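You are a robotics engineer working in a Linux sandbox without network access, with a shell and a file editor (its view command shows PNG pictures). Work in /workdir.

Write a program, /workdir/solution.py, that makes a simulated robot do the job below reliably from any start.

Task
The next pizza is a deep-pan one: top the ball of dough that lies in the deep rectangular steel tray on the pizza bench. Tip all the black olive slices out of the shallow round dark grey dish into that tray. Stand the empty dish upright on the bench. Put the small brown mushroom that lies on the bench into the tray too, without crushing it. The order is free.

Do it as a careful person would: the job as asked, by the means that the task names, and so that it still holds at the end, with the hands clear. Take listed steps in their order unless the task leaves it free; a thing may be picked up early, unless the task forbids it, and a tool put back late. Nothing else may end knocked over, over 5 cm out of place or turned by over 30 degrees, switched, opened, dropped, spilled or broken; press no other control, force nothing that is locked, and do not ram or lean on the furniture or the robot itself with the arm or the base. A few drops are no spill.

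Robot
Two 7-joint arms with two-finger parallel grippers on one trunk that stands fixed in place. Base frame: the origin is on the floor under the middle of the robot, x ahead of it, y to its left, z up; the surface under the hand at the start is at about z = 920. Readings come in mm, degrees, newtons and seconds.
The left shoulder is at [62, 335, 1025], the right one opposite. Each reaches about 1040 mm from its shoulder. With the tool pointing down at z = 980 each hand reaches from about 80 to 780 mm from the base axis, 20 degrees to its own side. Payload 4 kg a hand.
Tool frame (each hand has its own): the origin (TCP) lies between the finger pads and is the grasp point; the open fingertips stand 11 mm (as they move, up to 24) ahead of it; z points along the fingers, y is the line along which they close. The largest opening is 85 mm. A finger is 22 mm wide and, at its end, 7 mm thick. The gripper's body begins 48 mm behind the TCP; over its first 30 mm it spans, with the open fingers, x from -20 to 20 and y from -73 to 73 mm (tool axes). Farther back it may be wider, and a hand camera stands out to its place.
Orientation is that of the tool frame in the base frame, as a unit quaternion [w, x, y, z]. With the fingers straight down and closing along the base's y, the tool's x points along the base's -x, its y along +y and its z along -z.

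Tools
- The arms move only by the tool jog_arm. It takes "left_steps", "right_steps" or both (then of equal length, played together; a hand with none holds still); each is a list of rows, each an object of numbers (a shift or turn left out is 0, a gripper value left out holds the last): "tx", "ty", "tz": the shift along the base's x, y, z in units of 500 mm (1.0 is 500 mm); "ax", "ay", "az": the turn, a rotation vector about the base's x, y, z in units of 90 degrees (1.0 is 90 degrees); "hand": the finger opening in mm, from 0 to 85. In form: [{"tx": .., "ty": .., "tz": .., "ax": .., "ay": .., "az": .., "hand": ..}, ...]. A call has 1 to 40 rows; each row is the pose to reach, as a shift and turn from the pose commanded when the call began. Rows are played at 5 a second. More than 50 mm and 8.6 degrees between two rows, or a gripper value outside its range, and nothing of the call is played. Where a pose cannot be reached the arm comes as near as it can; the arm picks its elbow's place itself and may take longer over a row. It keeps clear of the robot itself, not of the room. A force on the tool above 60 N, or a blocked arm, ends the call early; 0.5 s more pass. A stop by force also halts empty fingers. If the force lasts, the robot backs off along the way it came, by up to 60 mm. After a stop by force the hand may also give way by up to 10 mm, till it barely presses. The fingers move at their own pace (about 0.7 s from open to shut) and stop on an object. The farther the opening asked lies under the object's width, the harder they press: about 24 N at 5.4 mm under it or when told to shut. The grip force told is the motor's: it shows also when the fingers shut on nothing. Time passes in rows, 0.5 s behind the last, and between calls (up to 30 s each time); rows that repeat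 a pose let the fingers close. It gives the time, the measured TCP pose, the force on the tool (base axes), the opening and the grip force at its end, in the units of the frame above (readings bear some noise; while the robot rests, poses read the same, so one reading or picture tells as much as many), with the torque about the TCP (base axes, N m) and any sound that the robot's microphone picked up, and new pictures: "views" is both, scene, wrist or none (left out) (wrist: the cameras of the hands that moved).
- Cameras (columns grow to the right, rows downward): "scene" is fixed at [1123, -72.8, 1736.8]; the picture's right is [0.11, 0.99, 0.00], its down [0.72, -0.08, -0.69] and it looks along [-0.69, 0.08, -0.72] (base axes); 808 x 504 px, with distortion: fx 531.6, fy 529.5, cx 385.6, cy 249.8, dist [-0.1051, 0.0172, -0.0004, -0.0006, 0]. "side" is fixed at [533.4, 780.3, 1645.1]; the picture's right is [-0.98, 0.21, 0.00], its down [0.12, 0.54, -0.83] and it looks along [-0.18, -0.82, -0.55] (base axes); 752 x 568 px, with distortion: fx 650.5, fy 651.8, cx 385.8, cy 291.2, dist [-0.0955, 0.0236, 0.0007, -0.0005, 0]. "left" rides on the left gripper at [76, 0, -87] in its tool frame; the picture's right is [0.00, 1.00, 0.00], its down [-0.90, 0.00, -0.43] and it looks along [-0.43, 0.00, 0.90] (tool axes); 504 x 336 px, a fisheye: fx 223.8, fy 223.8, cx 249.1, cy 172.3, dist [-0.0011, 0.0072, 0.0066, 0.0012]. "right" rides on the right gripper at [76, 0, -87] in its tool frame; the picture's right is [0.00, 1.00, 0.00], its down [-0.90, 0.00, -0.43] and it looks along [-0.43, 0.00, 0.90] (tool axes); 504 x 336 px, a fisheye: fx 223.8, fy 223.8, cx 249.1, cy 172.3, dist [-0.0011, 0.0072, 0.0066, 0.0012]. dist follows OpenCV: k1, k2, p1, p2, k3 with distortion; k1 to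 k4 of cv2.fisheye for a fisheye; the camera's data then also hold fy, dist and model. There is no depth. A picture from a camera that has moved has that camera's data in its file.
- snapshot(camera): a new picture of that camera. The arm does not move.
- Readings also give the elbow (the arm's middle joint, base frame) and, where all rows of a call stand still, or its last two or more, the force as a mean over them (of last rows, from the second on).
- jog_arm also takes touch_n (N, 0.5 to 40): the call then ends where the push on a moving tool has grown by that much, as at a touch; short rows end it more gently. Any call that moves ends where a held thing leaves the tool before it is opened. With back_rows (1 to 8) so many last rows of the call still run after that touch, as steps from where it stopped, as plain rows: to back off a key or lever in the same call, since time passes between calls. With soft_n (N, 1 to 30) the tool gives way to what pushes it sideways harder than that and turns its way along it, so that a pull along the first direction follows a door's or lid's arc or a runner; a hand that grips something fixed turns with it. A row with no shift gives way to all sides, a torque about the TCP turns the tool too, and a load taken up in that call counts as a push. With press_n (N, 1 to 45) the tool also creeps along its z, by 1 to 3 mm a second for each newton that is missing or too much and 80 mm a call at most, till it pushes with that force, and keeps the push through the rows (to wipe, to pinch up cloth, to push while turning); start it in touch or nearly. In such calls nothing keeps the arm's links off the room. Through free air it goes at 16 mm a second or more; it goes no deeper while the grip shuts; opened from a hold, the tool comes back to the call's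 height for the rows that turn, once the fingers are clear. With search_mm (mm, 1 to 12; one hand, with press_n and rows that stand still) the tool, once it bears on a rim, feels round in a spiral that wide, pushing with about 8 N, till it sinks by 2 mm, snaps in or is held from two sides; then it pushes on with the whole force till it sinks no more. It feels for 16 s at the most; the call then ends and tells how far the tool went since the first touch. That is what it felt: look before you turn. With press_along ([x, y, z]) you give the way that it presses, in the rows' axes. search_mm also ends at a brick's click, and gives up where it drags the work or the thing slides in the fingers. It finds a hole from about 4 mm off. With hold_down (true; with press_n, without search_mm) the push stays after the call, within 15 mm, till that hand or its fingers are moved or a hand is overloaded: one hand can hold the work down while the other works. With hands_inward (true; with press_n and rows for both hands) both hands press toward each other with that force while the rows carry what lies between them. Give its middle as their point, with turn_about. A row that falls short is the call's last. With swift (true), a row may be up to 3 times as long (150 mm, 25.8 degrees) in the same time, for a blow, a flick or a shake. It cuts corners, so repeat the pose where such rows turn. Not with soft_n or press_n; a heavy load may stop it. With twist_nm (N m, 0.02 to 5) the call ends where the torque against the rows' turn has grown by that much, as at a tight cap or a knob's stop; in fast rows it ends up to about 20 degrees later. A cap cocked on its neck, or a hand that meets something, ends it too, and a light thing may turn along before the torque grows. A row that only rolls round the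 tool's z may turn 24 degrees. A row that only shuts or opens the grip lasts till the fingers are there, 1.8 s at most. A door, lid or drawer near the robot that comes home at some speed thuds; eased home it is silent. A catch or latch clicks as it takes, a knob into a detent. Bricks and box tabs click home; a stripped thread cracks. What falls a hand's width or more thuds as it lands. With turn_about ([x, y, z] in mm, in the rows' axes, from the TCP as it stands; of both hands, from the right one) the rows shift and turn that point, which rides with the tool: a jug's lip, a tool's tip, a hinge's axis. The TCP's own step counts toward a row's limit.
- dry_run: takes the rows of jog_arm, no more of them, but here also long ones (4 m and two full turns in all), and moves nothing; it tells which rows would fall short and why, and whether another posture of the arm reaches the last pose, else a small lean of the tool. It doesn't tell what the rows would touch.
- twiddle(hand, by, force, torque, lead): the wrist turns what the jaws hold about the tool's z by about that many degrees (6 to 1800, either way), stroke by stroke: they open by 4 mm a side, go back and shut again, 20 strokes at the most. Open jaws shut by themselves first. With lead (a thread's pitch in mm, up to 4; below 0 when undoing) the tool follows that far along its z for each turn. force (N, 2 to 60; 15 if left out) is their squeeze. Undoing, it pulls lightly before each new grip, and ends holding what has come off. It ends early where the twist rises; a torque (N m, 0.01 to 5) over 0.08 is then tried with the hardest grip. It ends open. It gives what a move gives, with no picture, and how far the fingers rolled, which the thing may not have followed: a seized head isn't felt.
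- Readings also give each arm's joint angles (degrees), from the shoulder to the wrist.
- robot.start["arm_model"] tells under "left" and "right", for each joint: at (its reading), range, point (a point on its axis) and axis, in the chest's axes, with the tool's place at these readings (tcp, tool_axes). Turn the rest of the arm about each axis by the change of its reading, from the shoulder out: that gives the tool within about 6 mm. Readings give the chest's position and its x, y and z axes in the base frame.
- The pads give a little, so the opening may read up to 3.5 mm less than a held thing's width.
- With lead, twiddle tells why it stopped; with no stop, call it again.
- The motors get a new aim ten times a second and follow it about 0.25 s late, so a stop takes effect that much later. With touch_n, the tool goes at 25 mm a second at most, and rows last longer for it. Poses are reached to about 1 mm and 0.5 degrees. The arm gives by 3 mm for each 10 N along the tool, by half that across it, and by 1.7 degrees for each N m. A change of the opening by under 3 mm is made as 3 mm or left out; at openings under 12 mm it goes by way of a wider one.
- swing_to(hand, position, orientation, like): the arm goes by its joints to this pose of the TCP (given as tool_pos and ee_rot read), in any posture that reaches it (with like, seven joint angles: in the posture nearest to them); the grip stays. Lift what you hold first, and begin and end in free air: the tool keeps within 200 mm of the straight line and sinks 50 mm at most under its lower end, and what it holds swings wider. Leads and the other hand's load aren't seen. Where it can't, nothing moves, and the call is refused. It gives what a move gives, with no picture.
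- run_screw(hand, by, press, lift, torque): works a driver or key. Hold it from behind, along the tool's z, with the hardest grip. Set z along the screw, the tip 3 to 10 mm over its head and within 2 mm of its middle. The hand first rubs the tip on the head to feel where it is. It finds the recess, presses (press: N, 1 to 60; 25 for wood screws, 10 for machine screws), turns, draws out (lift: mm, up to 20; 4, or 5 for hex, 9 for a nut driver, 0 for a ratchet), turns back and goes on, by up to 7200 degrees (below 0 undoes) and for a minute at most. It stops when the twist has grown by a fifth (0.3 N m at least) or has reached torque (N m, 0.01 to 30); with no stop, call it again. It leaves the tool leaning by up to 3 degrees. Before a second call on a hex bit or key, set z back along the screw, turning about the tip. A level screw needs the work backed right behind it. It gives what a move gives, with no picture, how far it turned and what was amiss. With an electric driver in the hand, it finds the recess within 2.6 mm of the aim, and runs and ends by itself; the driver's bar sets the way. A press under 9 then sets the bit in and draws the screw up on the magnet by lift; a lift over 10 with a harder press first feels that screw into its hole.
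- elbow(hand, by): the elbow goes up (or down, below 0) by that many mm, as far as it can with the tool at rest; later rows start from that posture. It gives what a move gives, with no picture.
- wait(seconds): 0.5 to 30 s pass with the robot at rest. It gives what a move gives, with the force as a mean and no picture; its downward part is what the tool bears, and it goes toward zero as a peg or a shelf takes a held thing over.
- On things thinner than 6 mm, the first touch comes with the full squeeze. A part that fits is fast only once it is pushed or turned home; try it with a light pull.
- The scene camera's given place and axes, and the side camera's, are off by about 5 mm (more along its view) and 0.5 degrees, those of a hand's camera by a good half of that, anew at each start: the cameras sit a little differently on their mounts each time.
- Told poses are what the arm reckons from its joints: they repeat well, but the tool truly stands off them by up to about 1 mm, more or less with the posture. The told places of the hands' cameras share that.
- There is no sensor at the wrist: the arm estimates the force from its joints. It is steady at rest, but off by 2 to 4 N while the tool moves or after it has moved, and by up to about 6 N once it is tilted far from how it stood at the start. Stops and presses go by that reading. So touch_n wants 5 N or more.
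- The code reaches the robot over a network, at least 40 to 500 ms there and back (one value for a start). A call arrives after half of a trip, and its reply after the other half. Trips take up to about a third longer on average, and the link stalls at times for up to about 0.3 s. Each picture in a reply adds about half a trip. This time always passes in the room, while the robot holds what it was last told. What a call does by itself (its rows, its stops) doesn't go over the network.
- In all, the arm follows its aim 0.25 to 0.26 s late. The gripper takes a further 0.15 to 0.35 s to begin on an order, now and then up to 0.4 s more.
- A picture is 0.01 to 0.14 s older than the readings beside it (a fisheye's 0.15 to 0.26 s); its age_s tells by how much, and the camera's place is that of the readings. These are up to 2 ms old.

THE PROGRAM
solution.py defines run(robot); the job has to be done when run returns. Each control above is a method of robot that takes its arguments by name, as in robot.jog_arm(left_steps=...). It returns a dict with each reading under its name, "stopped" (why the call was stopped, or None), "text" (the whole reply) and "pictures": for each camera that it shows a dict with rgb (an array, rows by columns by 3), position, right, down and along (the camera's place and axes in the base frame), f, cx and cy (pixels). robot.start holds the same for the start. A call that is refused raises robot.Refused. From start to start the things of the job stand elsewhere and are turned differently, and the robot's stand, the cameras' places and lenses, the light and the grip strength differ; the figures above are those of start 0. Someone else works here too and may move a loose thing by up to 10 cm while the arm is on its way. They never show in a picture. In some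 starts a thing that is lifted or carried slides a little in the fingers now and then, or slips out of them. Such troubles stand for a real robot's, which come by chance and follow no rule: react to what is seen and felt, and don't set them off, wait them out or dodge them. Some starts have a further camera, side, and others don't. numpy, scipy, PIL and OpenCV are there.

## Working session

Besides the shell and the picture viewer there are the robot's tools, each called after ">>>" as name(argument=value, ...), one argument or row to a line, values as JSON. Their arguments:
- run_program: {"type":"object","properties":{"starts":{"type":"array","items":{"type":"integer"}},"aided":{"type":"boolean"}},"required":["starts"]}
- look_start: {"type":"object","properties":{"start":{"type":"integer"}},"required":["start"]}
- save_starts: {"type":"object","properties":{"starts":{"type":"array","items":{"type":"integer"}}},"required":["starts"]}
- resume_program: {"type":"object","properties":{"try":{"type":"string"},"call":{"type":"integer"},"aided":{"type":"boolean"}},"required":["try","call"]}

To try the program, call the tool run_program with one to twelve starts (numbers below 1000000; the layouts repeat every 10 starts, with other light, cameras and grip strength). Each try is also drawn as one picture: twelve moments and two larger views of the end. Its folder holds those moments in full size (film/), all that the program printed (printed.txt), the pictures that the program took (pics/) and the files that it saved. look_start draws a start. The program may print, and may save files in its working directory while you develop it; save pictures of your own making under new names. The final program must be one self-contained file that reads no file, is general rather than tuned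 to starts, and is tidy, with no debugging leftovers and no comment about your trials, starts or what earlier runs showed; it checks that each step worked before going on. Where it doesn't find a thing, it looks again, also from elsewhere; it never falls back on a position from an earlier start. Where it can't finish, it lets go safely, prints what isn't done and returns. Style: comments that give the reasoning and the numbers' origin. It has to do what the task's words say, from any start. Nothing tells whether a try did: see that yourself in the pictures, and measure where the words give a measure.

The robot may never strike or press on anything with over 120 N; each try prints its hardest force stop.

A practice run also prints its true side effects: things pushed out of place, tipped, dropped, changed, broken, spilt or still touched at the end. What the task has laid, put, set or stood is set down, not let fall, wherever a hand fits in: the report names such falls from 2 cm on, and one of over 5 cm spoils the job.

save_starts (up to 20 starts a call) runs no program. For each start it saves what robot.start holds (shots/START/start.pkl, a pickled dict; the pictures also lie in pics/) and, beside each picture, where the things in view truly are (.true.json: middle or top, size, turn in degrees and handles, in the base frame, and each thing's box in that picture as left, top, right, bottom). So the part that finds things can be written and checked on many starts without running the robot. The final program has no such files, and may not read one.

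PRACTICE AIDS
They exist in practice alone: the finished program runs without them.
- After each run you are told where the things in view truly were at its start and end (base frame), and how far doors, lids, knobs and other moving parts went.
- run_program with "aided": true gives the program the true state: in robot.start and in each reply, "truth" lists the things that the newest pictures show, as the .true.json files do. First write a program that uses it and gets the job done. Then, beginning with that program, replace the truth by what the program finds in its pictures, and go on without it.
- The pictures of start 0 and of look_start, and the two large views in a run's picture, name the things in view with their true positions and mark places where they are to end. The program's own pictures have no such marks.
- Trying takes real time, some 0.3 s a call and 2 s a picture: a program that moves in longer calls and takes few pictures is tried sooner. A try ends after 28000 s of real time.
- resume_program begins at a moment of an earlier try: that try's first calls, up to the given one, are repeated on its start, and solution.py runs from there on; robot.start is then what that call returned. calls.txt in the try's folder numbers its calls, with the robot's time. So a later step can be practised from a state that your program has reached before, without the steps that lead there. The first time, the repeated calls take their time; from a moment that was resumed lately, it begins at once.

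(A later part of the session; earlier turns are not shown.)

```bash
cd /workdir && ls && wc -l src/* && cat src/a_head.py src/b_vision.py
```

```text
dev
pics
runs
shots
solution.py
src
start0
v
  160 src/a_head.py
  105 src/b_vision.py
  148 src/c_find.py
  141 src/d_hand.py
   98 src/e_plan.py
  323 src/f_job.py
  975 total
"""Top the deep-pan pizza: mushroom and olive slices into the tray, the empty dish back on the bench.

The mushroom goes first, so that it is set down on a clear floor and no finger presses on olives.
The dish is then pinched by its wall, tipped with its lip just inside the tray and stood back.
Things may be moved, or slide in the fingers, at any time: so every approach goes in short
stages with a new look after each, and what is held is measured again before it is relied on.

Units are mm, degrees and newtons. A pose is a pair (place, rotation matrix) in the base frame.
"""
import contextlib
import itertools

import cv2
import numpy as np
from scipy import fft, ndimage
from scipy.spatial.transform import Rotation

X, Y, Z = np.eye(3)
DOWN = np.diag([-1.0, 1.0, -1.0])  # fingers straight down, closing along the base's y

CAMERA = np.array([76.0, 0.0, -87.0])  # a hand's camera in its tool frame

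# The things' sizes, measured in close pictures; heights count from the bench top.
BENCH_Z = 920.0         # given with the task
DISH_RADIUS = 95.5      # outer edge of the rim
DISH_HEIGHT = 45.0
DISH_FOOT = 68.0        # radius of the flat bottom
WALL_LEAN = 29.0        # of the dish's wall from the vertical, from the three figures above
TRAY_HALF = np.array([162.5, 132.5])  # outer edge of the flange: a GN 1/2 pan, 325 x 265
TRAY_CORNER = 35.0      # radius of that edge's corners
TRAY_FLANGE = 14.0
TRAY_DRAFT = 12.0       # the walls stand this much farther in at the floor than at the top
TRAY_HEIGHT = 100.0
DOUGH_RADIUS = 50.0
DOUGH_HEIGHT = 50.0
CAP_RADIUS = 25.0       # of the mushroom
CAP_LEVEL = 31.0        # height of the middle of its brown top
TRAY_Z = BENCH_Z + TRAY_HEIGHT
RIM_Z = BENCH_Z + DISH_HEIGHT
MOVED_BY = 130.0        # the task's 100 mm that a thing may be moved by, and room for error


class Trouble(Exception):
    """A step could not be done or did not work."""


# ---------------------------------------------------------------- geometry

def turn(axis, degrees):
    return Rotation.from_rotvec(np.radians(degrees) * axis / np.linalg.norm(axis)).as_matrix()


def compose(a, b):
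    """Pose b, given in the frame of pose a, in the frame that a is given in."""
    return a[0] + a[1] @ b[0], a[1] @ b[1]


def inverse(pose):
    return -pose[1].T @ pose[0], pose[1].T


def place(pose, points):
    return points @ pose[1].T + pose[0]


def shifted(pose, by):
    return pose[0] + by, pose[1]


def backed(pose, mm):
    """The tool's pose drawn back along its fingers."""
    return shifted(pose, -mm * pose[1][:, 2])


def apart(a, b):
    return float(np.linalg.norm(np.subtract(a[:2], b[:2])))


def tilt_of(axis):
    """The angle of a unit vector from the vertical."""
    return float(np.degrees(np.arccos(np.clip(axis[2], -1, 1))))


def bearing(way):
    return np.degrees(np.arctan2(way[1], way[0]))


def circle(radius, count=72):
    """Points and outward normals of a level circle round the origin."""
    angle = np.linspace(0, 2 * np.pi, count, endpoint=False)
    normal = np.c_[np.cos(angle), np.sin(angle), np.zeros(count)]
    return radius * normal, normal


def flange():
    """Points and outward normals along both edges of the tray's flange, in the tray's frame."""
    core = np.r_[TRAY_HALF - TRAY_CORNER, 0]
    feet, normals = [], []
    for axis, side in itertools.product((0, 1), (-1, 1)):
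        normal, along = side * np.eye(3)[axis], np.eye(3)[1 - axis]
        for step in np.linspace(-1, 1, int(core[1 - axis] / 2)):
            feet.append((normal + step * along) * core)
            normals.append(normal)
    for normal in circle(1, 36)[1] @ turn(Z, 5).T:
        feet.append(np.sign(normal) * core)
        normals.append(normal)
    feet, normals = np.array(feet), np.array(normals)
    return (np.vstack([feet + TRAY_CORNER * normals, feet + (TRAY_CORNER - TRAY_FLANGE) * normals]),
            np.vstack([normals, normals]))


def standing(middle, yaw=0.0):
    """The pose of the dish on the bench; its frame lies in the middle of its rim."""
    return np.array([middle[0], middle[1], RIM_Z]), turn(Z, yaw)


def tray_pose(tray):
    """The frame in the middle of the tray's opening; a tray is (x, y, yaw of its long side)."""
    return np.array([tray[0], tray[1], TRAY_Z]), turn(Z, tray[2])


def gripper_points(opening, spacing):
    """Points that fill the gripper, in the tool frame.

    The fingers' and the body's figures are the task's; the rest was read off pictures of the hand."""
    half = opening / 2
    tip = 24 - 13 * (opening / 85) ** 2  # the fingertips swing forward as they shut
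    knuckle = 58 + 15 * opening / 85
    # One half of the hand as blocks, each from a front face to a rear face: (x from, x to, y from, y to, z).
    blocks = [((-11, 11, half, half + 7, tip), (-11, 11, half, half + 14, tip - 38)),
              ((-14, 14, half, half + 20, tip - 38), (-20, 20, 0.7 * half, knuckle, -48)),
              ((-20, 20, 0.7 * half, knuckle, -48), (-20, 20, 0, knuckle, -62)),
              ((-20, 20, 0, knuckle, -62), (-20, 20, 0, knuckle, -78)),
              ((-38, 38, 0, knuckle, -78), (-38, 75, 0, 45, -165)),
              ((-60, 95, 0, 22, -78), (-60, 95, 0, 22, -130))]

    def spread(a, b):
        return np.linspace(a, b, 2 + int(np.abs(np.subtract(a, b)).max() / spacing))

    points = np.vstack([np.stack(np.meshgrid(spread(x0, x1), spread(y0, y1), z), axis=-1).reshape(-1, 3)
                        for block in blocks for x0, x1, y0, y1, z in spread(*block)])
    return np.vstack([points, points * [1, -1, 1]])


def outside(*gaps):
    """The distance from a body, given the distances from each of the faces that bound it."""
    gaps = np.array(gaps)
    return np.linalg.norm(np.maximum(gaps, 0), axis=0) + np.minimum(gaps.max(axis=0), 0)


def clearance(points, tray, dough=None, dish=None):
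    """The least distance of points from the tray's walls, the dough and the dish; below 0 inside them."""
    x, y, z = place(inverse(tray_pose(tray)), points).T
    edge = outside(np.abs(x) - TRAY_HALF[0] + TRAY_CORNER, np.abs(y) - TRAY_HALF[1] + TRAY_CORNER) - TRAY_CORNER
    gaps = [outside(np.maximum(edge, TRAY_DRAFT * z / TRAY_HEIGHT - TRAY_FLANGE - edge), z)]
    if dough is not None:
        gaps.append(outside(np.hypot(x - dough[0], y - dough[1]) - DOUGH_RADIUS, z + TRAY_HEIGHT - DOUGH_HEIGHT))
    if dish is not None:
        gaps.append(outside(np.linalg.norm(points[:, :2] - dish, axis=1) - DISH_RADIUS, points[:, 2] - RIM_Z))
    return float(np.min(gaps))


# ---------------------------------------------------------------- pictures

EDGE = 0.03  # the step in log brightness per pixel that counts as half an edge; grain stays under it


class View:
    """One picture with its camera; for a hand's camera also the tool's pose and opening."""

    def __init__(self, picture, offset=0.0, tool=None, opening=None):
        self.camera, self.tool = picture, tool
        self.position = np.array(picture["position"], float) + offset
        self.axes = np.array([picture["right"], picture["down"], picture["along"]], float)
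        # In the logarithm a step counts alike in light and shade; the 20 tames the grain in black.
        colour = np.log(cv2.GaussianBlur(picture["rgb"].astype(np.float32), (0, 0), 0.7) + 20)
        self.grey = colour.mean(axis=2)
        self.slope = np.dstack(np.gradient(self.grey)[::-1])
        self.free = np.ones(self.grey.shape, np.uint8)
        if tool is not None:
            # Left out: the black beyond the fisheye's round picture, and the hand's own fingers.
            rows, columns = np.indices(self.grey.shape)
            self.free[np.hypot(columns - picture["cx"], rows - picture["cy"]) > 0.5 * self.grey.shape[1]] = 0
            fingers = gripper_points(opening, 2.5)
            pixels = self.project(place(tool, fingers[fingers[:, 2] > -78])).astype(int)
            self.free[tuple(np.clip(pixels[:, ::-1], 0, np.subtract(self.free.shape, 1)).T)] = 0
            self.free = cv2.erode(self.free, np.ones((9, 9), np.uint8))
        # Most of the room is steel and stone: the lit half gives the camera's exposure and colour cast.
        lit = (self.free > 0) & (self.grey >= np.median(self.grey[self.free > 0]))
        red, green, blue = np.moveaxis(colour, -1, 0)
        self.grey, self.warmth, self.green = (
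            a - np.median(a[lit]) for a in (self.grey, red - blue, green - (red + blue) / 2))

    def project(self, points):
        """Pixels of points in the base frame; far outside the picture for what lies beside the lens."""
        camera = self.camera
        x, y, z = np.moveaxis((points - self.position) @ self.axes.T, -1, 0)
        k = list(camera.get("dist", [])) + [0] * 5
        radius = np.hypot(x, y) + 1e-9
        angle = np.arctan2(radius, z)
        if camera.get("model") == "fisheye":
            angle = np.minimum(angle, 1.5)
            scale = angle * np.polyval([k[3], k[2], k[1], k[0], 1], angle ** 2) / radius
            u, v = x * scale, y * scale
        else:
            scale = np.tan(np.minimum(angle, 0.95)) / radius  # beyond that the lens model folds back
            x, y = x * scale, y * scale
            r2 = x * x + y * y
            scale = np.polyval([k[4], k[1], k[0], 1], r2)
            u = x * scale + 2 * k[2] * x * y + k[3] * (r2 + 2 * x * x)
            v = y * scale + 2 * k[3] * x * y + k[2] * (r2 + 2 * y * y)
        return np.stack([camera["cx"] + camera["f"] * u,
                         camera["cy"] + camera.get("fy", camera["f"]) * v], axis=-1).astype(np.float32)

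    def sample(self, image, pixels):
        """The image's values at a list or a grid of pixels, and whether the room is seen there."""
        if pixels.ndim == 2:
            return tuple(a[0] for a in self.sample(image, pixels[None]))
        return (cv2.remap(image, pixels, None, cv2.INTER_LINEAR, borderMode=cv2.BORDER_REPLICATE),
                cv2.remap(self.free, pixels, None, cv2.INTER_NEAREST) > 0)

    def error(self, point):
        """How far off this camera may put a point: the task's figures for its mount, plus a pixel."""
        mount, slant = (3.0, 0.005) if self.tool is not None else (7.0, 0.009)
        return mount + np.linalg.norm(point - self.position) * (slant + 1 / self.camera["f"])


def level_grid(middle, reach, height, cell):
    steps = [np.arange(-r, r + cell / 2, cell) for r in np.broadcast_to(reach, 2)]
    return np.stack(np.meshgrid(middle[0] + steps[0], middle[1] + steps[1], height, indexing="ij"), -1)[:, :, 0]


def cell_of(grid):
    return np.linalg.norm(grid[1, 0] - grid[0, 0])


def outline_match(view, grid, outline, yaws):
    """For each yaw and cell: the share of an outline laid there that falls on edges running along it.

    Edges count by their direction alone, since steel is now lighter and now darker than what is
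    behind it. A direction is kept as a complex number of twice its angle, which drops its sign."""
    cell = cell_of(grid)
    pixels = view.project(grid)
    slope, seen = view.sample(view.slope, pixels)
    by_x, by_y = ((slope * step).sum(axis=2) for step in np.gradient(pixels, axis=(0, 1)))
    strength = (slope ** 2).sum(axis=2)
    field = seen * strength / (strength + EDGE ** 2) * np.exp(2j * np.arctan2(by_y, by_x))
    shape = [fft.next_fast_len(n) for n in field.shape]
    spectrum = fft.fft2(ndimage.gaussian_filter(field, 0.7).astype(np.complex64), shape)
    for yaw in yaws:
        points, normals = (a @ turn(Z, yaw).T for a in outline)
        stencil = np.zeros(shape, np.complex64)
        np.add.at(stencil, tuple(np.rint(points[:, :2] / cell).astype(int).T), (normals @ [1, 1j, 0]) ** 2)
        yield fft.ifft2(spectrum * fft.fft2(stencil).conj()).real[:len(field), :field.shape[1]] / len(points)


def ring_mean(values, seen, grid, inner, outer):
    """Round each cell, the mean of what is seen between two radii; it fades where little is seen."""
    cell = cell_of(grid)
    steps = cell * np.arange(-int(outer / cell), int(outer / cell) + 1)
    radius = np.hypot(*np.meshgrid(steps, steps))
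    ring = ((inner <= radius) & (radius <= outer)).astype(np.float32)
    total, share = (cv2.filter2D(a.astype(np.float32), -1, ring / ring.sum(), borderType=cv2.BORDER_CONSTANT)
                    for a in (values * seen, seen))
    return total / np.maximum(share, 0.6)
```

```bash
cd /workdir && cat src/c_find.py src/d_hand.py
```

```text
# ---------------------------------------------------------------- finding the things

def agree(views, grid, scores, least):
    """Where the cameras together see a thing: (x, y, index of its variant), or None.

    scores holds for each view an array over variants and cells. Each view's peaks are widened by
    its error before they are summed; those that score `least` there are then averaged, the
    exact cameras counting most. What only looks alike lies at another height, and falls apart."""
    cell = cell_of(grid)
    plays = [int(1.5 * view.error(grid.mean(axis=(0, 1))) / cell) + 1 for view in views]
    total = sum(ndimage.maximum_filter(np.maximum(score, 0) ** 2, (1, 2 * play + 1, 2 * play + 1))
                for score, play in zip(scores, plays))
    variant, i, j = np.unravel_index(total.argmax(), total.shape)
    places, weights = [], []
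    for view, score, play in zip(views, scores, plays):
        window = np.s_[max(i - 2 * play, 0):i + 2 * play + 1, max(j - 2 * play, 0):j + 2 * play + 1]
        peak = score[variant][window]
        if peak.max() >= least:
            places.append(grid[window][peak >= 0.97 * peak.max()].mean(axis=0))
            weights.append((peak.max() / view.error(places[-1])) ** 2)
    return np.r_[np.average(places, axis=0, weights=weights)[:2], variant] if places else None


def search_grid(near, size, height, cell, within=MOVED_BY):
    """Round a thing's last place as far as it may have been moved, or else all that the arms reach."""
    if near is None:
        return level_grid((500, 0), np.add((350, 600), size), height, 1.5 * cell)
    return level_grid(near, within + size, height, cell)


def find_tray(views, near=None):
    """The tray's (x, y, yaw), by the two edges of its flange, which lie 2 mm under its rounded top."""
    grid = search_grid(near, TRAY_HALF[0] + 15, TRAY_Z - 2, 2.5)
    yaws = np.arange(0, 180, 2.5) if near is None else near[2] + np.arange(-35, 36, 2.5)
    scores = [np.array(list(outline_match(view, grid, flange(), yaws))) for view in views]
    found = agree(views, grid, scores, 0.35)
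    return None if found is None else np.r_[found[:2], yaws[int(found[2])]]


def find_dish(views, near=None):
    """The middle of the upright dish, by its rim. Among other bowls it is the one that is dark inside."""
    grid = search_grid(near, DISH_RADIUS, RIM_Z, 1.5)
    scores = []
    for view in views:
        score = next(outline_match(view, grid, circle(DISH_RADIUS, 180), [0]))
        if near is None:
            # Olives are half as bright as the lit room (-0.7 in the logarithm), cheese as bright as it.
            inside = ring_mean(*view.sample(view.grey, view.project(grid - 20 * Z)), grid, 0, 45)
            score = score * np.clip(inside / -0.45, 0, 1)
        scores.append(score[None])
    found = agree(views, grid, scores, 0.5)
    return None if found is None else found[:2]


def brown(view):
    """0 to 1 for the mushroom's hue. Its cap's warmth is 0.45, its pale underside's 0.15; olives and
    sauce have less green than it, oil and crust more."""
    warmth = (np.clip(view.warmth / 0.15, 0, 1) + np.clip(view.warmth / 0.4, 0, 1)) / 2
    return warmth * np.clip(2 - np.abs(view.green - 0.08 * view.warmth) / 0.025, 0, 1)


def blob_match(view, values, grid, radius):
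    """For each cell: by how much a disc there stands out against the ring round it."""
    values, seen = view.sample(values, view.project(grid))
    return (ring_mean(values, seen, grid, 0, radius) - ring_mean(values, seen, grid, radius + 2, radius + 16))[None]


def find_mushroom(views, near=None, within=MOVED_BY):
    """The middle of the mushroom: a brown spot of its size with nothing brown round it.

    In full view it scores over 0.7. The end of a wooden handle can come near that, so a
    weaker spot is believed only close to where the mushroom was."""
    grid = search_grid(near, CAP_RADIUS, BENCH_Z + CAP_LEVEL, 1.5, within)
    scores = [blob_match(view, brown(view), grid, CAP_RADIUS) for view in views]
    found = agree(views, grid, scores, 0.68 if near is None else 0.4)
    return None if found is None else found[:2]


def mushroom_in_hand(view):
    """How far ahead of the TCP the mushroom sits in the fingers; None if it isn't there.

    The camera looks at the fingers from the side, so what lies farther out shows nearer to it."""
    grid = level_grid((0, 0), 70, 0, 1.5)
    score = blob_match(view, brown(view), place(view.tool, grid), CAP_RADIUS)[0]
    x, y, _ = grid[score >= score.max() - 0.02].mean(axis=0)
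    depth = x * CAMERA[2] / (x - CAMERA[0])
    return depth if score.max() > 0.35 and abs(y) < 12 and abs(depth) < 30 else None


def find_dough(views, tray):
    """The middle of the dough in the tray's frame: it is brighter and yellower than the steel round it."""
    grid = level_grid(tray, TRAY_HALF[0], BENCH_Z + DOUGH_HEIGHT / 2, 3)
    fits = (np.abs(place(inverse(tray_pose(tray)), grid)[..., :2]) < TRAY_HALF - TRAY_FLANGE - DOUGH_RADIUS).all(2)
    scores = [fits * blob_match(view, 3 * view.warmth + 8 * view.green + 0.3 * view.grey, grid, DOUGH_RADIUS)
              for view in views]
    found = agree(views, grid, scores, 0.2)
    return None if found is None else place(inverse(tray_pose(tray)), np.r_[found[:2], 0])[:2]


def fit_rim(view, dish, ways, spans):
    """Move the dish's pose so that its rim lies best on the edges of a close picture; None if it won't.

    Poses are in the frame of the camera's own tool. Each of `ways` is a shift and a turn about the TCP
    in degrees; it is tried up to its span either way, in steps of 2, then of 0.5. Each pixel of the
    rim counts alike, so the near side, where the fingers are, counts most."""
    rim = place(dish, circle(DISH_RADIUS, 100)[0])
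    best = np.zeros(6)
    for spans, step in ((spans, 2), ([2] * len(spans), 0.5)):
        tries = best + np.array(list(itertools.product(*(np.arange(-s, s + 0.1, step) for s in spans)))) @ ways
        turns = Rotation.from_rotvec(tries[:, 3:], degrees=True).as_matrix()
        pixels = view.project(place(view.tool, rim @ turns.transpose(0, 2, 1) + tries[:, None, :3]))
        along = np.roll(pixels, 1, axis=1) - np.roll(pixels, -1, axis=1)
        length = np.linalg.norm(along, axis=2) + 1e-6
        slope, seen = view.sample(view.slope, pixels)
        strength, drift = (slope ** 2).sum(axis=2), ((slope * along).sum(axis=2) / length) ** 2
        on_edge = (strength - 2 * drift) / (strength + EDGE ** 2)
        score = (on_edge * seen * length).sum(axis=1) / ((seen * length).sum(axis=1) + 50)
        best = tries[score.argmax()]
    if score.max() < 0.5:  # the rim scores about 0.8, chance up to 0.4
        return None
    return compose((best[:3], turns[score.argmax()]), dish)


def dish_up_close(view, near):
    """The middle of the dish on the bench, if it still stands about at `near`.

    A camera's place is least sure along its view, so that error is fitted too and then taken out."""
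    ways = np.array([X, Y, view.axes[2]]) @ view.tool[1]
    dish = fit_rim(view, compose(inverse(view.tool), standing(near)), np.c_[ways, 0 * ways], (14, 14, 18))
    if dish is None:
        return None
    middle = compose(view.tool, dish)[0]
    return (middle - view.axes[2] * (middle[2] - RIM_Z) / view.axes[2, 2])[:2]


def olives_in(view, dish):
    """Whether olives lie in the dish: small rings have fine edges that run every way, which
    neither the glaze's soft highlights nor the one sharp edge round its floor have."""
    inside = np.zeros_like(view.free)
    cv2.fillPoly(inside, [view.project(place(dish, circle(DISH_RADIUS - 14)[0])).astype(np.int32)], 1)
    size = 4 * view.camera["f"] / np.linalg.norm(place(dish, -DISH_HEIGHT * Z) - view.position)  # 4 mm
    down, right = np.gradient(view.grey - ndimage.gaussian_filter(view.grey, size / 2))
    slope = (right + 1j * down) * (inside & view.free)
    field = slope ** 2 / (np.abs(slope) ** 2 + EDGE ** 2)
    every_way = ndimage.gaussian_filter(np.abs(field), size) - np.abs(ndimage.gaussian_filter(field, size))
    return every_way.max() > 0.45  # a single slice gives 0.6, the bare dish up to 0.3


# ---------------------------------------------------------------- the arms

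SAFE_Z = TRAY_Z + 70  # from here up a hand, also with the mushroom in it, passes over everything


class Hand:
    """One arm with its gripper and its camera."""

    def __init__(self, robot, side):
        self.robot, self.side, self.reply = robot, side, robot.start
        self.sign = 1 if side == "left" else -1
        self.parked = False
        self.still_holds = None  # while something is carried: a test for whether it is still there
        self.camera_offset = np.zeros(3)  # in the tool's frame
        model = robot.start["arm_model"][side]
        shoulder, elbow, wrist = np.array(model["point"])[[1, 3, 5]]
        self.shoulder = robot.start["chest position"] + shoulder @ robot.start["chest axes"]
        self.length = np.linalg.norm(model["tcp"] - wrist)
        # 35 mm short of a straight arm, where the joints would race.
        self.reach = np.linalg.norm(elbow - shoulder) + np.linalg.norm(wrist - elbow) - 35

    def read(self, name):
        return self.reply[f"{self.side}_{name}"]

    def pose(self):
        return np.array(self.read("tool_pos")), Rotation.from_quat(np.roll(self.read("ee_rot"), -1)).as_matrix()

    def view(self):
        tool = self.pose()
        picture = self.robot.snapshot(camera=self.side)["pictures"][self.side]
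        return View(picture, tool[1] @ self.camera_offset, tool, self.read("width"))

    def wrist(self, pose):
        return backed(pose, self.length)[0]

    def stretch(self, pose):
        return np.linalg.norm(self.wrist(pose) - self.shoulder)

    def within_reach(self, pose):
        """The pose with the tool leaned toward the shoulder as far as the arm's length asks."""
        for _ in range(30):
            if self.stretch(pose) <= self.reach:
                break
            pose = pose[0], turn(np.cross(pose[1][:, 2], pose[0] - self.shoulder), 1.5) @ pose[1]
        return pose

    def twist(self, pose):
        """The tool's yaw against the arm's own direction, 0 to 360: the last joint can't turn through 0."""
        return self.sign * (bearing(-pose[1][:, 0]) - bearing(self.wrist(pose) - self.shoulder)) % 360

    def downward(self, point, twist, lean=0):
        """The pose with the fingers pointing down at a point, leaned about the line along which they close."""
        point = np.array(point, float)
        yaw = bearing(point - self.shoulder) + self.sign * twist
        return self.within_reach((point, turn(Z, yaw) @ DOWN @ turn(Y, lean)))

    def steps(self, way, mm, degrees):
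        """Poses from here through those of `way`, at most so far apart."""
        poses = []
        for (start, axes), end in zip([self.pose()] + way, way):
            shift, swing = end[0] - start, Rotation.from_matrix(end[1] @ axes.T).as_rotvec()
            count = int(max(np.linalg.norm(shift) / mm, np.degrees(np.linalg.norm(swing)) / degrees)) + 1
            poses += [(start + part * shift, Rotation.from_rotvec(part * swing).as_matrix() @ axes)
                      for part in np.arange(1, count + 1) / count]
        return poses

    def rows(self, poses):
        """Rows count from the measured pose, which also makes up for the arm's give under a load."""
        start, axes = self.pose()
        rows = [np.r_[(point - start) / 500, Rotation.from_matrix(to @ axes.T).as_rotvec(degrees=True) / 90]
                for point, to in poses]
        return [dict(zip(("tx", "ty", "tz", "ax", "ay", "az"), map(float, row))) for row in rows]

    def can(self, way):
        reply = self.robot.dry_run(**{f"{self.side}_steps": self.rows(way)})
        return "fall short" not in reply["text"]

    def gap(self, pose):
        """How far the tool is from a pose; a degree counts as 2 mm."""
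        point, axes = compose(inverse(self.pose()), pose)
        return np.linalg.norm(point) + 2 * np.degrees(Rotation.from_matrix(axes).magnitude())

    def move(self, way, mm=35, degrees=7.5, touch=None):
        """Follow the poses of `way`. With touch (N) it ends at a touch, and returns whether there was one."""
        self.parked = False
        guard = {} if touch is None else {"touch_n": touch}
        ahead = self.steps(way, mm, degrees)
        while ahead:
            part = ahead[:20]  # so that a call's rotation vectors stay under half a turn
            rows = self.rows(self.steps(part[:1], mm + 1, degrees + 0.5) + part[1:])
            self.reply = self.robot.jog_arm(**{f"{self.side}_steps": rows}, **guard)
            stopped = self.reply["stopped"]
            if stopped and "left the tool" in stopped:
                # A light hold can lose touch for a moment, so it is tested before it is given up.
                if self.still_holds and not self.still_holds():
                    raise Trouble("it slipped out of the fingers")
            elif stopped and touch:
                return True
            elif stopped:
                raise Trouble(stopped)
            # A call also ends at a row that falls a little short; the rest may well be in reach.
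            gaps = [self.gap(pose) for pose in part]
            ahead = ahead[len(part) if gaps[-1] < 12 and not stopped else int(np.argmin(gaps)) + 1:]
            if min(gaps) > (40 if ahead else 12):
                raise Trouble(f"the {self.side} hand can't reach")
        return False

    def grip(self, opening):
        """Set the fingers; they may take 0.75 s to begin and 0.7 s to get there."""
        self.reply = self.robot.jog_arm(**{f"{self.side}_steps": [{"hand": float(opening)}] * 4})

    def route(self, pose):
        """The way to a pose; a long turn gets a stop half way, so that it goes round the free side."""
        here = self.pose()
        if abs(self.twist(here) - self.twist(pose)) < 150:
            return [pose]
        return [self.downward((here[0] + pose[0]) / 2, (self.twist(here) + self.twist(pose)) / 2), pose]

    def rise(self, height=SAFE_Z):
        point, axes = self.pose()
        if point[2] < height - 5:
            self.move([self.within_reach((np.r_[point[:2], height], axes))], mm=25)

    def swing(self, pose, posture=None):
        """Go by the joints into a posture, by default with the elbow up; a swing may sink by 50 mm."""
        self.rise(SAFE_Z + 50)
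        self.parked = False
        self.reply = self.robot.swing_to(
            hand=self.side, position=pose[0].tolist(),
            orientation=np.roll(Rotation.from_matrix(pose[1]).as_quat(), 1).tolist(),
            like=posture or [0, 0, 0, 80, 0, 100, 180 - self.twist(pose)])
        if self.reply["stopped"]:
            raise Trouble(self.reply["stopped"])

    def park(self):
        """Wait high up before its own shoulder, out of the other arm's way."""
        if not self.parked:
            self.swing(self.downward((340, 370 * self.sign, 1200), 30))
            self.parked = True
```

```bash
cd /workdir && cat src/e_plan.py src/f_job.py
```

```text
# ---------------------------------------------------------------- where the hands go

PINCH_Z = BENCH_Z + 32  # the cap's widest part then lies on the pads, 15 mm above the fingertips
PINCH_OPENING = 72.0    # 11 mm of play on each side of the cap
WALL_OPENING = 26.0     # 10 mm of play on each side of the dish's wall; the lower finger still clears the bench
TWISTS = np.arange(30, 331, 10)


def plan_pinch(hand, mushroom, tray, dish):
    """The grasp on the mushroom that keeps the hand, and its camera's sight, clear of tray and dish."""
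    points = np.vstack([gripper_points(PINCH_OPENING, 12), np.linspace(CAMERA, CAP_RADIUS * X, 12)])
    options = []
    for twist, lean in itertools.product(TWISTS, (0, -15, 15, -30, 30)):
        pose = hand.downward(np.r_[mushroom, PINCH_Z], twist, lean)
        room = clearance(place(pose, points), tray, dish=dish)
        options.append((min(room, 15) - abs(lean) / 3 - abs(twist - 90) / 100, room, pose))
    _, room, pose = max(options, key=lambda option: option[0])
    if room < 2:
        raise Trouble("no hand fits round the mushroom")
    return pose


def plan_spot(hand, tray, dough, height):
    """The pose in the tray that leaves most room round hand and mushroom, with little turning to get there."""
    cap = circle(CAP_RADIUS, 12)[0] - 15 * Z
    points = np.vstack([gripper_points(2 * CAP_RADIUS + 14, 16), cap * [1, 1, -1]])
    now = hand.twist(hand.pose())
    options = []
    for spot in place(tray_pose(tray), level_grid((0, 0), (96, 72), height - TRAY_Z, 12).reshape(-1, 3)):
        if clearance(spot + cap, tray, dough) > 12:
            for twist in TWISTS[::2]:
                pose = hand.downward(spot, twist)
                room = clearance(place(pose, points), tray, dough)
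                effort = tilt_of(-pose[1][:, 2]) + abs(twist - now) / 60 + apart(spot, hand.shoulder) / 40
                options.append((min(room, 20) - effort, room, pose))
    _, room, pose = max(options, key=lambda option: option[0], default=(0, 0, None))
    if room < 5:
        raise Trouble("there is no room for the mushroom in the tray")
    return pose


def wall_grip(hand):
    """The tool's pose on the dish's wall, in the dish's frame, whose x points to the pouring lip.

    The fingers lie along the wall, 35 mm deep. They hold it 140 degrees from the lip: out of the
    olives' way, with the weight hanging nearly along them while it pours, and the camera on top."""
    out = turn(Z, 140 * hand.sign) @ X
    up = np.sin(np.radians(WALL_LEAN)) * out + np.cos(np.radians(WALL_LEAN)) * Z
    camera = hand.sign * np.cross(Z, out)
    return (DISH_RADIUS - 2) * out - 11 * up, np.c_[camera, np.cross(camera, up), -up]


FULL_TILT = 132  # the last slices catch on the lip and hang there up to about 125 degrees
CARRY = TRAY_Z + 30 - BENCH_Z  # the lift that takes the dish's bottom 30 mm over the flange
FOLDED = 275  # the least distance from shoulder to wrist; the elbow's stop is at 243
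# The pour swings the elbow half way round the shoulder's upright axis. Begun from these joint angles,
# that takes the first joint toward its middle; in the mirror posture it would run into its stop.
POURING_POSTURE = [110, 30, 70, 100, -15, 60, 55]


def tipped(hand, tray, tilt, lift=0):
    """The dish's pose over the tray at this tilt.

    It pours toward the arm's own side, which the wrist can follow well past the upright. The lip
    stays 25 mm short of the middle, as the olives fly on. It sinks to just above the flange as
    soon as the dish's bottom has risen clear of it, and rises again as the hand comes down."""
    heading = turn(Z, hand.sign * np.interp(tilt, (20, 60, 120), (40, 60, 80)))
    height = TRAY_Z + lift + np.interp(tilt, (20, 45, 65, 110, FULL_TILT), (64, 26, 8, 8, 30))
    axes = heading @ turn(Y, tilt)
    pose = np.r_[tray[:2], height] - 25 * heading[:, 0] - DISH_RADIUS * axes[:, 0], axes
    # The tray is wide enough to bring the lip up to 40 mm nearer where the arm is too short.
    tool = compose(pose, wall_grip(hand))
    nearer = (hand.shoulder - hand.wrist(tool)) * [1, 1, 0]
    return shifted(pose, np.clip(1.2 * (hand.stretch(tool) - hand.reach), 0, 40) * nearer / np.linalg.norm(nearer))


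def wall_grasp(hand, dish, yaw=40):
    """At a yaw of 40 degrees the grasp lies on the side of the dish that faces the robot."""
    return compose(standing(dish, hand.sign * yaw), wall_grip(hand))


def slack(hand, dish, tray):
    """How far the arm stays from being folded up at the dish and from being stretched out over the tray."""
    return min(hand.stretch(wall_grasp(hand, dish)) - FOLDED,
               hand.reach - hand.stretch(compose(tipped(hand, tray, 45), wall_grip(hand))))


def plan_wall_grasp(hand, dish, tray):
    """A grasp from which the arm, in the posture that it has, can do the whole pour; or None."""
    pour = [compose(tipped(hand, tray, tilt), wall_grip(hand)) for tilt in (20, 45, 65, 90, 110, FULL_TILT)]
    for yaw in (40, 55, 25, 70, 10):
        grasp = wall_grasp(hand, dish, yaw)
        if (hand.stretch(grasp) > FOLDED and clearance(place(grasp, gripper_points(WALL_OPENING, 12)), tray) > 10
                and hand.can([shifted(grasp, CARRY * Z), grasp, shifted(grasp, CARRY * Z)] + pour)):
            return grasp
    return None


# ---------------------------------------------------------------- the job

FINDERS = {"tray": find_tray, "dish": find_dish, "mushroom": find_mushroom}


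class Job:
    def __init__(self, robot):
        self.robot = robot
        self.left, self.right = self.hands = Hand(robot, "left"), Hand(robot, "right")
        self.fixed = {name: np.zeros(3) for name in robot.start["pictures"] if name not in ("left", "right")}
        self.at = {}       # where each thing was last seen
        self.dough = None  # in the tray's frame
        self.held = None   # the dish's pose in the frame of the tool that holds it

    # -------- looking

    def views(self):
        """New pictures from the fixed cameras and from the hands that are over the bench."""
        return ([View(self.robot.snapshot(camera=name)["pictures"][name], offset)
                 for name, offset in self.fixed.items()] + [hand.view() for hand in self.hands if not hand.parked])

    def outlooks(self):
        """The present pictures, and then more, with an empty hand over other parts of the bench."""
        yield self.views()
        for (x, y), hand in itertools.product(((430, 200), (560, 300), (360, 420)), self.hands):
            if not hand.still_holds:
                hand.swing(hand.downward((x, y * hand.sign, 1180), 30))
                yield self.views()
                hand.park()

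    def search(self, name):
        """Find a thing again: first round its last place, then anywhere, then from elsewhere."""
        for views in self.outlooks():
            for near in [self.at[name], None] if name in self.at else [None]:
                found = FINDERS[name](views, near)
                if found is not None:
                    self.at[name] = found
                    return views
        raise Trouble(f"the {name} can't be found")

    def survey(self):
        """Find tray and dough, and line the fixed cameras up with the more exact ones on the hands."""
        views = self.search("tray")
        for name, view in zip(self.fixed, views):
            alone = find_tray([view], self.at["tray"])
            if alone is not None and apart(alone, self.at["tray"]) < 30:
                self.fixed[name][:2] = (self.at["tray"] - alone)[:2]
        for name in ("dish", "mushroom"):
            found = FINDERS[name](views)
            if found is not None:
                self.at[name] = found
        for views in itertools.chain([views], self.outlooks()):
            self.dough = find_dough(views, self.at["tray"])
            if self.dough is not None:
                return
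        raise Trouble("no dough is seen in the tray")

    def where(self, name):
        if name not in self.at:
            self.search(name)
        return self.at[name]

    def clear_the_way(self, hand):
        (self.left if hand is self.right else self.right).park()

    def close_in(self, hand, name, plan, look):
        """Go through the poses that plan() gives, looking at the thing from each and following it.

        The last pose is held till a look confirms the one before. If the thing turns out to have
        been moved, the hand rises, it is searched for and the plan is made anew."""
        for _ in range(4):
            self.clear_the_way(hand)
            first = self.at[name]
            stages = plan()
            hand.rise()
            for count, stage in enumerate(stages + stages[-1:] * 2, 1):
                before = self.at[name]
                hand.move(hand.route(shifted(stage, np.r_[(before - first)[:2], 0])), mm=30)
                seen = look(before)
                if seen is None or apart(seen, before) > 13:  # thrice the cameras' usual error
                    break
                self.at[name] = seen
                if count >= len(stages) and apart(seen, before) < 5:
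                    return shifted(stage, np.r_[(seen - first)[:2], 0])
            hand.rise()
            self.search(name)
        raise Trouble(f"the {name} is never where it was just seen")

    # -------- the mushroom

    def move_mushroom(self):
        hand = self.left if self.where("mushroom")[1] > self.at["tray"][1] - 100 else self.right
        hand.grip(PINCH_OPENING)

        def plan():
            grasp = plan_pinch(hand, self.at["mushroom"], self.at["tray"], self.at.get("dish"))
            return [hand.within_reach(backed(grasp, mm)) for mm in (150, 100, 65, 35)]

        def look(near):
            return find_mushroom([hand.view()], near, within=40)

        grasp = backed(self.close_in(hand, "mushroom", plan, look), -35)
        try:
            if hand.move([grasp], mm=5, touch=8):
                raise Trouble("the hand met something on its way down to the mushroom")
            seen = look(self.at["mushroom"])
            if seen is None or apart(seen, self.at["mushroom"]) > 13:
                raise Trouble("the mushroom was moved at the last moment")
            self.pinch(hand)
            self.lay_mushroom(hand, grasp)
        finally:
            if hand.still_holds and hand.still_holds():  # it couldn't be laid in the tray: put it back
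                hand.rise()
                hand.move(hand.route(hand.within_reach(shifted(grasp, (SAFE_Z - PINCH_Z) * Z))))
                hand.move([grasp], mm=5, touch=8)
            hand.still_holds = None
            self.at["mushroom"] = hand.pose()[0][:2]
            hand.grip(2 * CAP_RADIUS + 14)
            hand.rise(SAFE_Z + 30)

    @staticmethod
    def pinch(hand):
        """Shut on the cap just hard enough. It dents from 7 N on and pushes back by about 3 N a mm, so
        the opening goes down by 1 mm a time till 1 N shows; the jaws can't make such small steps
        directly, so each begins from wider."""
        for opening in np.arange(2 * CAP_RADIUS - 0.5, 38, -1):
            hand.grip(opening)
            if hand.read("finger_force") >= 1:
                return
            hand.grip(opening + 5)
        raise Trouble("the fingers found no mushroom")

    def lay_mushroom(self, hand, grasp):
        depths = []

        def holds():
            depth = mushroom_in_hand(hand.view())
            depths.extend([] if depth is None else [depth])
            return depth is not None or hand.read("finger_force") > 0.6  # free fingers read 0.2 at most

        def check():
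            if not holds():
                raise Trouble("the mushroom is not in the fingers")

        def plan():
            spot = plan_spot(hand, self.at["tray"], self.dough, PINCH_Z)
            return [hand.within_reach(shifted(spot, mm * Z)) for mm in (165, 120, 80)]

        check()
        hand.still_holds = holds
        hand.move([backed(grasp, 30)], mm=10)
        check()
        hand.rise()
        check()
        above = self.close_in(hand, "tray", plan, lambda near: find_tray(self.views(), near))
        check()
        # The tray's floor lies 2 mm over the bench; what the mushroom has slid down is allowed for.
        height = PINCH_Z + 3 + (np.clip(depths[-1] - depths[0], 0, 15) if depths else 0)
        if hand.move([hand.downward(np.r_[above[0][:2], height], hand.twist(above))], mm=5, touch=8):
            raise Trouble("the hand met something in the tray")
        hand.still_holds = None

    def mushroom_is_in_tray(self):
        self.search("mushroom")
        spot = place(inverse(tray_pose(self.at["tray"])), np.r_[self.at["mushroom"], 0])
        return bool(np.all(np.abs(spot[:2]) < TRAY_HALF - TRAY_FLANGE))

    # -------- the dish

    def hand_for_dish(self):
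        """Bring the arm that is better placed for the pour over the dish; if it can't do it, the other."""
        dish, tray = self.where("dish"), self.at["tray"]
        for hand in sorted(self.hands, key=lambda hand: -slack(hand, dish, tray)):
            self.clear_the_way(hand)
            with contextlib.suppress(self.robot.Refused):
                hand.swing(shifted(wall_grasp(hand, dish), 210 * Z), POURING_POSTURE)
                if plan_wall_grasp(hand, dish, tray):
                    return hand
        raise Trouble("neither arm can take the dish and tip it")

    def move_dish(self):
        hand = self.hand_for_dish()
        hand.grip(WALL_OPENING)

        def plan():
            grasp = plan_wall_grasp(hand, self.at["dish"], self.at["tray"])
            if grasp is None:
                raise Trouble(f"the {hand.side} arm can no longer take the dish")
            return [shifted(backed(grasp, 46), mm * Z) for mm in (110, 65, 30, 0)]  # ends 10 mm over the rim

        grasp = backed(self.close_in(hand, "dish", plan, lambda near: dish_up_close(hand.view(), near)), -46)
        try:
            self.take_wall(hand, grasp)
            self.pour(hand)
        finally:
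            if hand.still_holds and hand.still_holds():
                self.stand_dish(hand, compose(grasp, inverse(wall_grip(hand))))
            hand.still_holds = None
            hand.grip(WALL_OPENING - 4)
            hand.move([backed(hand.pose(), 50)], mm=12)
            hand.rise(SAFE_Z + 30)

    def take_wall(self, hand, grasp):
        """First shut on the bare top of the wall, which centres the dish. Then slide down the wall
        nearly shut, which pushes the olives aside instead of pinching one."""
        for back, opening in ((18, WALL_OPENING), (0, 13)):
            if hand.read("width") < opening - 3:
                hand.grip(opening)
            if hand.move([backed(grasp, back)], mm=5, touch=8):
                raise Trouble("a finger met something at the dish")
            hand.grip(0)
            if not 2 < hand.read("width") < 8.5:  # the wall is 5 mm thick
                raise Trouble(f"the fingers shut to {hand.read('width')} mm, so not on the dish's wall")
        # The dish's pose is known now, so what the camera makes of it is the camera's own error.
        self.held = inverse(wall_grip(hand))
        hand.camera_offset = np.zeros(3)
        view = hand.view()
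        seen = fit_rim(view, self.held, np.c_[view.axes @ view.tool[1], np.zeros((3, 3))], (10, 10, 18))
        if seen is None:
            raise Trouble("the dish doesn't lie in the fingers as it should")
        hand.camera_offset = self.held[0] - seen[0]
        hand.still_holds = lambda: hand.read("width") > 1

    def measure_dish(self, hand):
        """Between flat pads the wall can slide out along the fingers and pivot about their closing line."""
        if not hand.still_holds():
            raise Trouble("the dish slipped out of the fingers")
        view = hand.view()
        ways = np.array([[0, 0, 1, 0, 0, 0], [0, 0, 0, 0, 0.5, 0]])
        self.held = fit_rim(view, shifted(inverse(wall_grip(hand)), 10 * Z), ways, (14, 60)) or self.held
        return view

    def carry(self, hand, way, **how):
        """Move the dish through these poses of its own, however it lies in the fingers."""
        return hand.move([compose(pose, inverse(self.held)) for pose in way], **how)

    def tilt(self, hand):
        return tilt_of(compose(hand.pose(), self.held)[1][:, 2])

    def tip_to(self, hand, tilt, degrees, lift=0):
        tilts = np.linspace(max(self.tilt(hand), 20), tilt, 2 + int(abs(tilt - self.tilt(hand)) / 10))
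        self.carry(hand, [tipped(hand, self.at["tray"], t, lift) for t in tilts], mm=22, degrees=degrees)

    def right_dish(self, hand):
        """Turn the dish back, higher than before, since it may hang lower in the fingers by now."""
        self.measure_dish(hand)
        self.tip_to(hand, 20, 6, lift=25)
        return self.measure_dish(hand)

    def pour(self, hand):
        start = compose(hand.pose(), self.held)
        self.carry(hand, [shifted(start, 4 * Z), shifted(start, 12 * Z), shifted(start, CARRY * Z)], mm=20)
        for stroke in (20, 32, 44):
            # The olives begin to run at about 60 degrees; before each stage dish and tray are looked at again.
            for tilt, degrees in ((20, 4), (55, 5), (FULL_TILT, 3)):
                self.measure_dish(hand)
                self.search("tray")
                self.tip_to(hand, tilt, degrees)
            # A level shake throws off what hangs on the lip. A hard one turns the dish in the fingers,
            # so it begins gently; a slice that stayed slides back into view as the dish is righted.
            pose = compose(hand.pose(), self.held)
            self.carry(hand, [shifted(pose, stroke * np.cross(Z, pose[1][:, 1])), pose] * 3, mm=stroke + 2)
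            view = self.right_dish(hand)
            if not olives_in(view, compose(view.tool, self.held)):
                return

    def stand_dish(self, hand, home):
        """Stand the dish back where it stood, level, and feel it land."""
        if self.tilt(hand) > 40:
            self.right_dish(hand)
        self.carry(hand, [shifted(home, CARRY * Z)], mm=25, degrees=5)
        for height in (60, 20):
            self.measure_dish(hand)
            self.carry(hand, [shifted(home, height * Z)], mm=20, degrees=5)
        self.measure_dish(hand)
        # Its height in the fingers is known to 8 mm, so by 12 mm under its old place it stands for sure.
        self.carry(hand, [shifted(home, 12 * Z), shifted(home, -12 * Z)], mm=2.5, degrees=1.5, touch=6)

    def dish_is_empty(self):
        hand = next((hand for hand in self.hands if not hand.parked), self.right)
        self.search("dish")
        # Looking from above the middle, which the fingers don't hide.
        hand.rise()
        over = hand.downward(np.r_[self.at["dish"], SAFE_Z + 30], hand.twist(hand.pose()))
        hand.move(hand.route(shifted(over, -50 * over[1][:, 0])))
        view = hand.view()
        seen = dish_up_close(view, self.at["dish"])
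        if seen is None:
            raise Trouble("the dish doesn't stand upright")
        return not olives_in(view, standing(seen))

    # -------- the whole

    def insist(self, action, is_done):
        """Do a step, look whether it is done, and repeat it if not."""
        for _ in range(4):
            try:
                action()
            except (Trouble, self.robot.Refused) as trouble:
                print("Broke off:", trouble)
            if is_done():
                return
        raise Trouble("four attempts failed")


def run(robot):
    def step(name, action, *arguments):
        try:
            action(*arguments)
        except (Trouble, robot.Refused) as trouble:
            print(f"NOT done: {name}: {trouble}")
            return False
        print("Done:", name)
        return True

    job = Job(robot)
    if step("finding the tray with the dough, without which nothing can be done", job.survey):
        step("putting the mushroom into the tray", job.insist, job.move_mushroom, job.mushroom_is_in_tray)
        step("emptying the dish into the tray and standing it back", job.insist, job.move_dish, job.dish_is_empty)
    for hand in job.hands:
        step(f"taking the {hand.side} hand away", hand.park)
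```

```bash
cd /workdir && cat dev/build.sh dev/hook.py && dev/build.sh hook && tail -30 solution.py
```

```text
#!/bin/bash
cd /workdir; cat src/*.py > solution.py; if [ "$1" = hook ]; then cat dev/hook.py >> solution.py; fi; python3 -c "import ast;ast.parse(open('/workdir/solution.py').read())"; wc -l solution.py


# ---- practice hook
import pickle as _pickle
_run = run
class _Spy:
    def __init__(s, robot): s._r = robot; s.log = []; s.start = robot.start; s.Refused = robot.Refused; s.t = 0
    def __getattr__(s, name):
        f = getattr(s._r, name)
        def call(**kw):
            import sys
            fr = sys._getframe(1); tag = []
            while fr and fr.f_code.co_name not in ('run', 'insist', 'step'): tag.append(fr.f_code.co_name); fr = fr.f_back
            r = f(**kw); s.t = r.get('time_s', s.t)
            s.log.append(('/'.join(tag[::-1]), {**r, 'call': name, 'kw': kw}))
            if r.get('stopped'): print('   stop', s.t, '/'.join(tag[::-1]), r['stopped'][:110])
            return r
        return call
def run(robot):
    spy = _Spy(robot); spy.log.append(('start', dict(robot.start)))
    try: _run(spy)
    finally: _pickle.dump(spy.log, open('log.pkl', 'wb'))
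997 solution.py
        return True

    job = Job(robot)
    if step("finding the tray with the dough, without which nothing can be done", job.survey):
        step("putting the mushroom into the tray", job.insist, job.move_mushroom, job.mushroom_is_in_tray)
        step("emptying the dish into the tray and standing it back", job.insist, job.move_dish, job.dish_is_empty)
    for hand in job.hands:
        step(f"taking the {hand.side} hand away", hand.park)


# ---- practice hook
import pickle as _pickle
_run = run
class _Spy:
    def __init__(s, robot): s._r = robot; s.log = []; s.start = robot.start; s.Refused = robot.Refused; s.t = 0
    def __getattr__(s, name):
        f = getattr(s._r, name)
        def call(**kw):
            import sys
            fr = sys._getframe(1); tag = []
            while fr and fr.f_code.co_name not in ('run', 'insist', 'step'): tag.append(fr.f_code.co_name); fr = fr.f_back
            r = f(**kw); s.t = r.get('time_s', s.t)
            s.log.append(('/'.join(tag[::-1]), {**r, 'call': name, 'kw': kw}))
            if r.get('stopped'): print('   stop', s.t, '/'.join(tag[::-1]), r['stopped'][:110])
            return r
        return call
def run(robot):
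    spy = _Spy(robot); spy.log.append(('start', dict(robot.start)))
    try: _run(spy)
    finally: _pickle.dump(spy.log, open('log.pkl', 'wb'))
```

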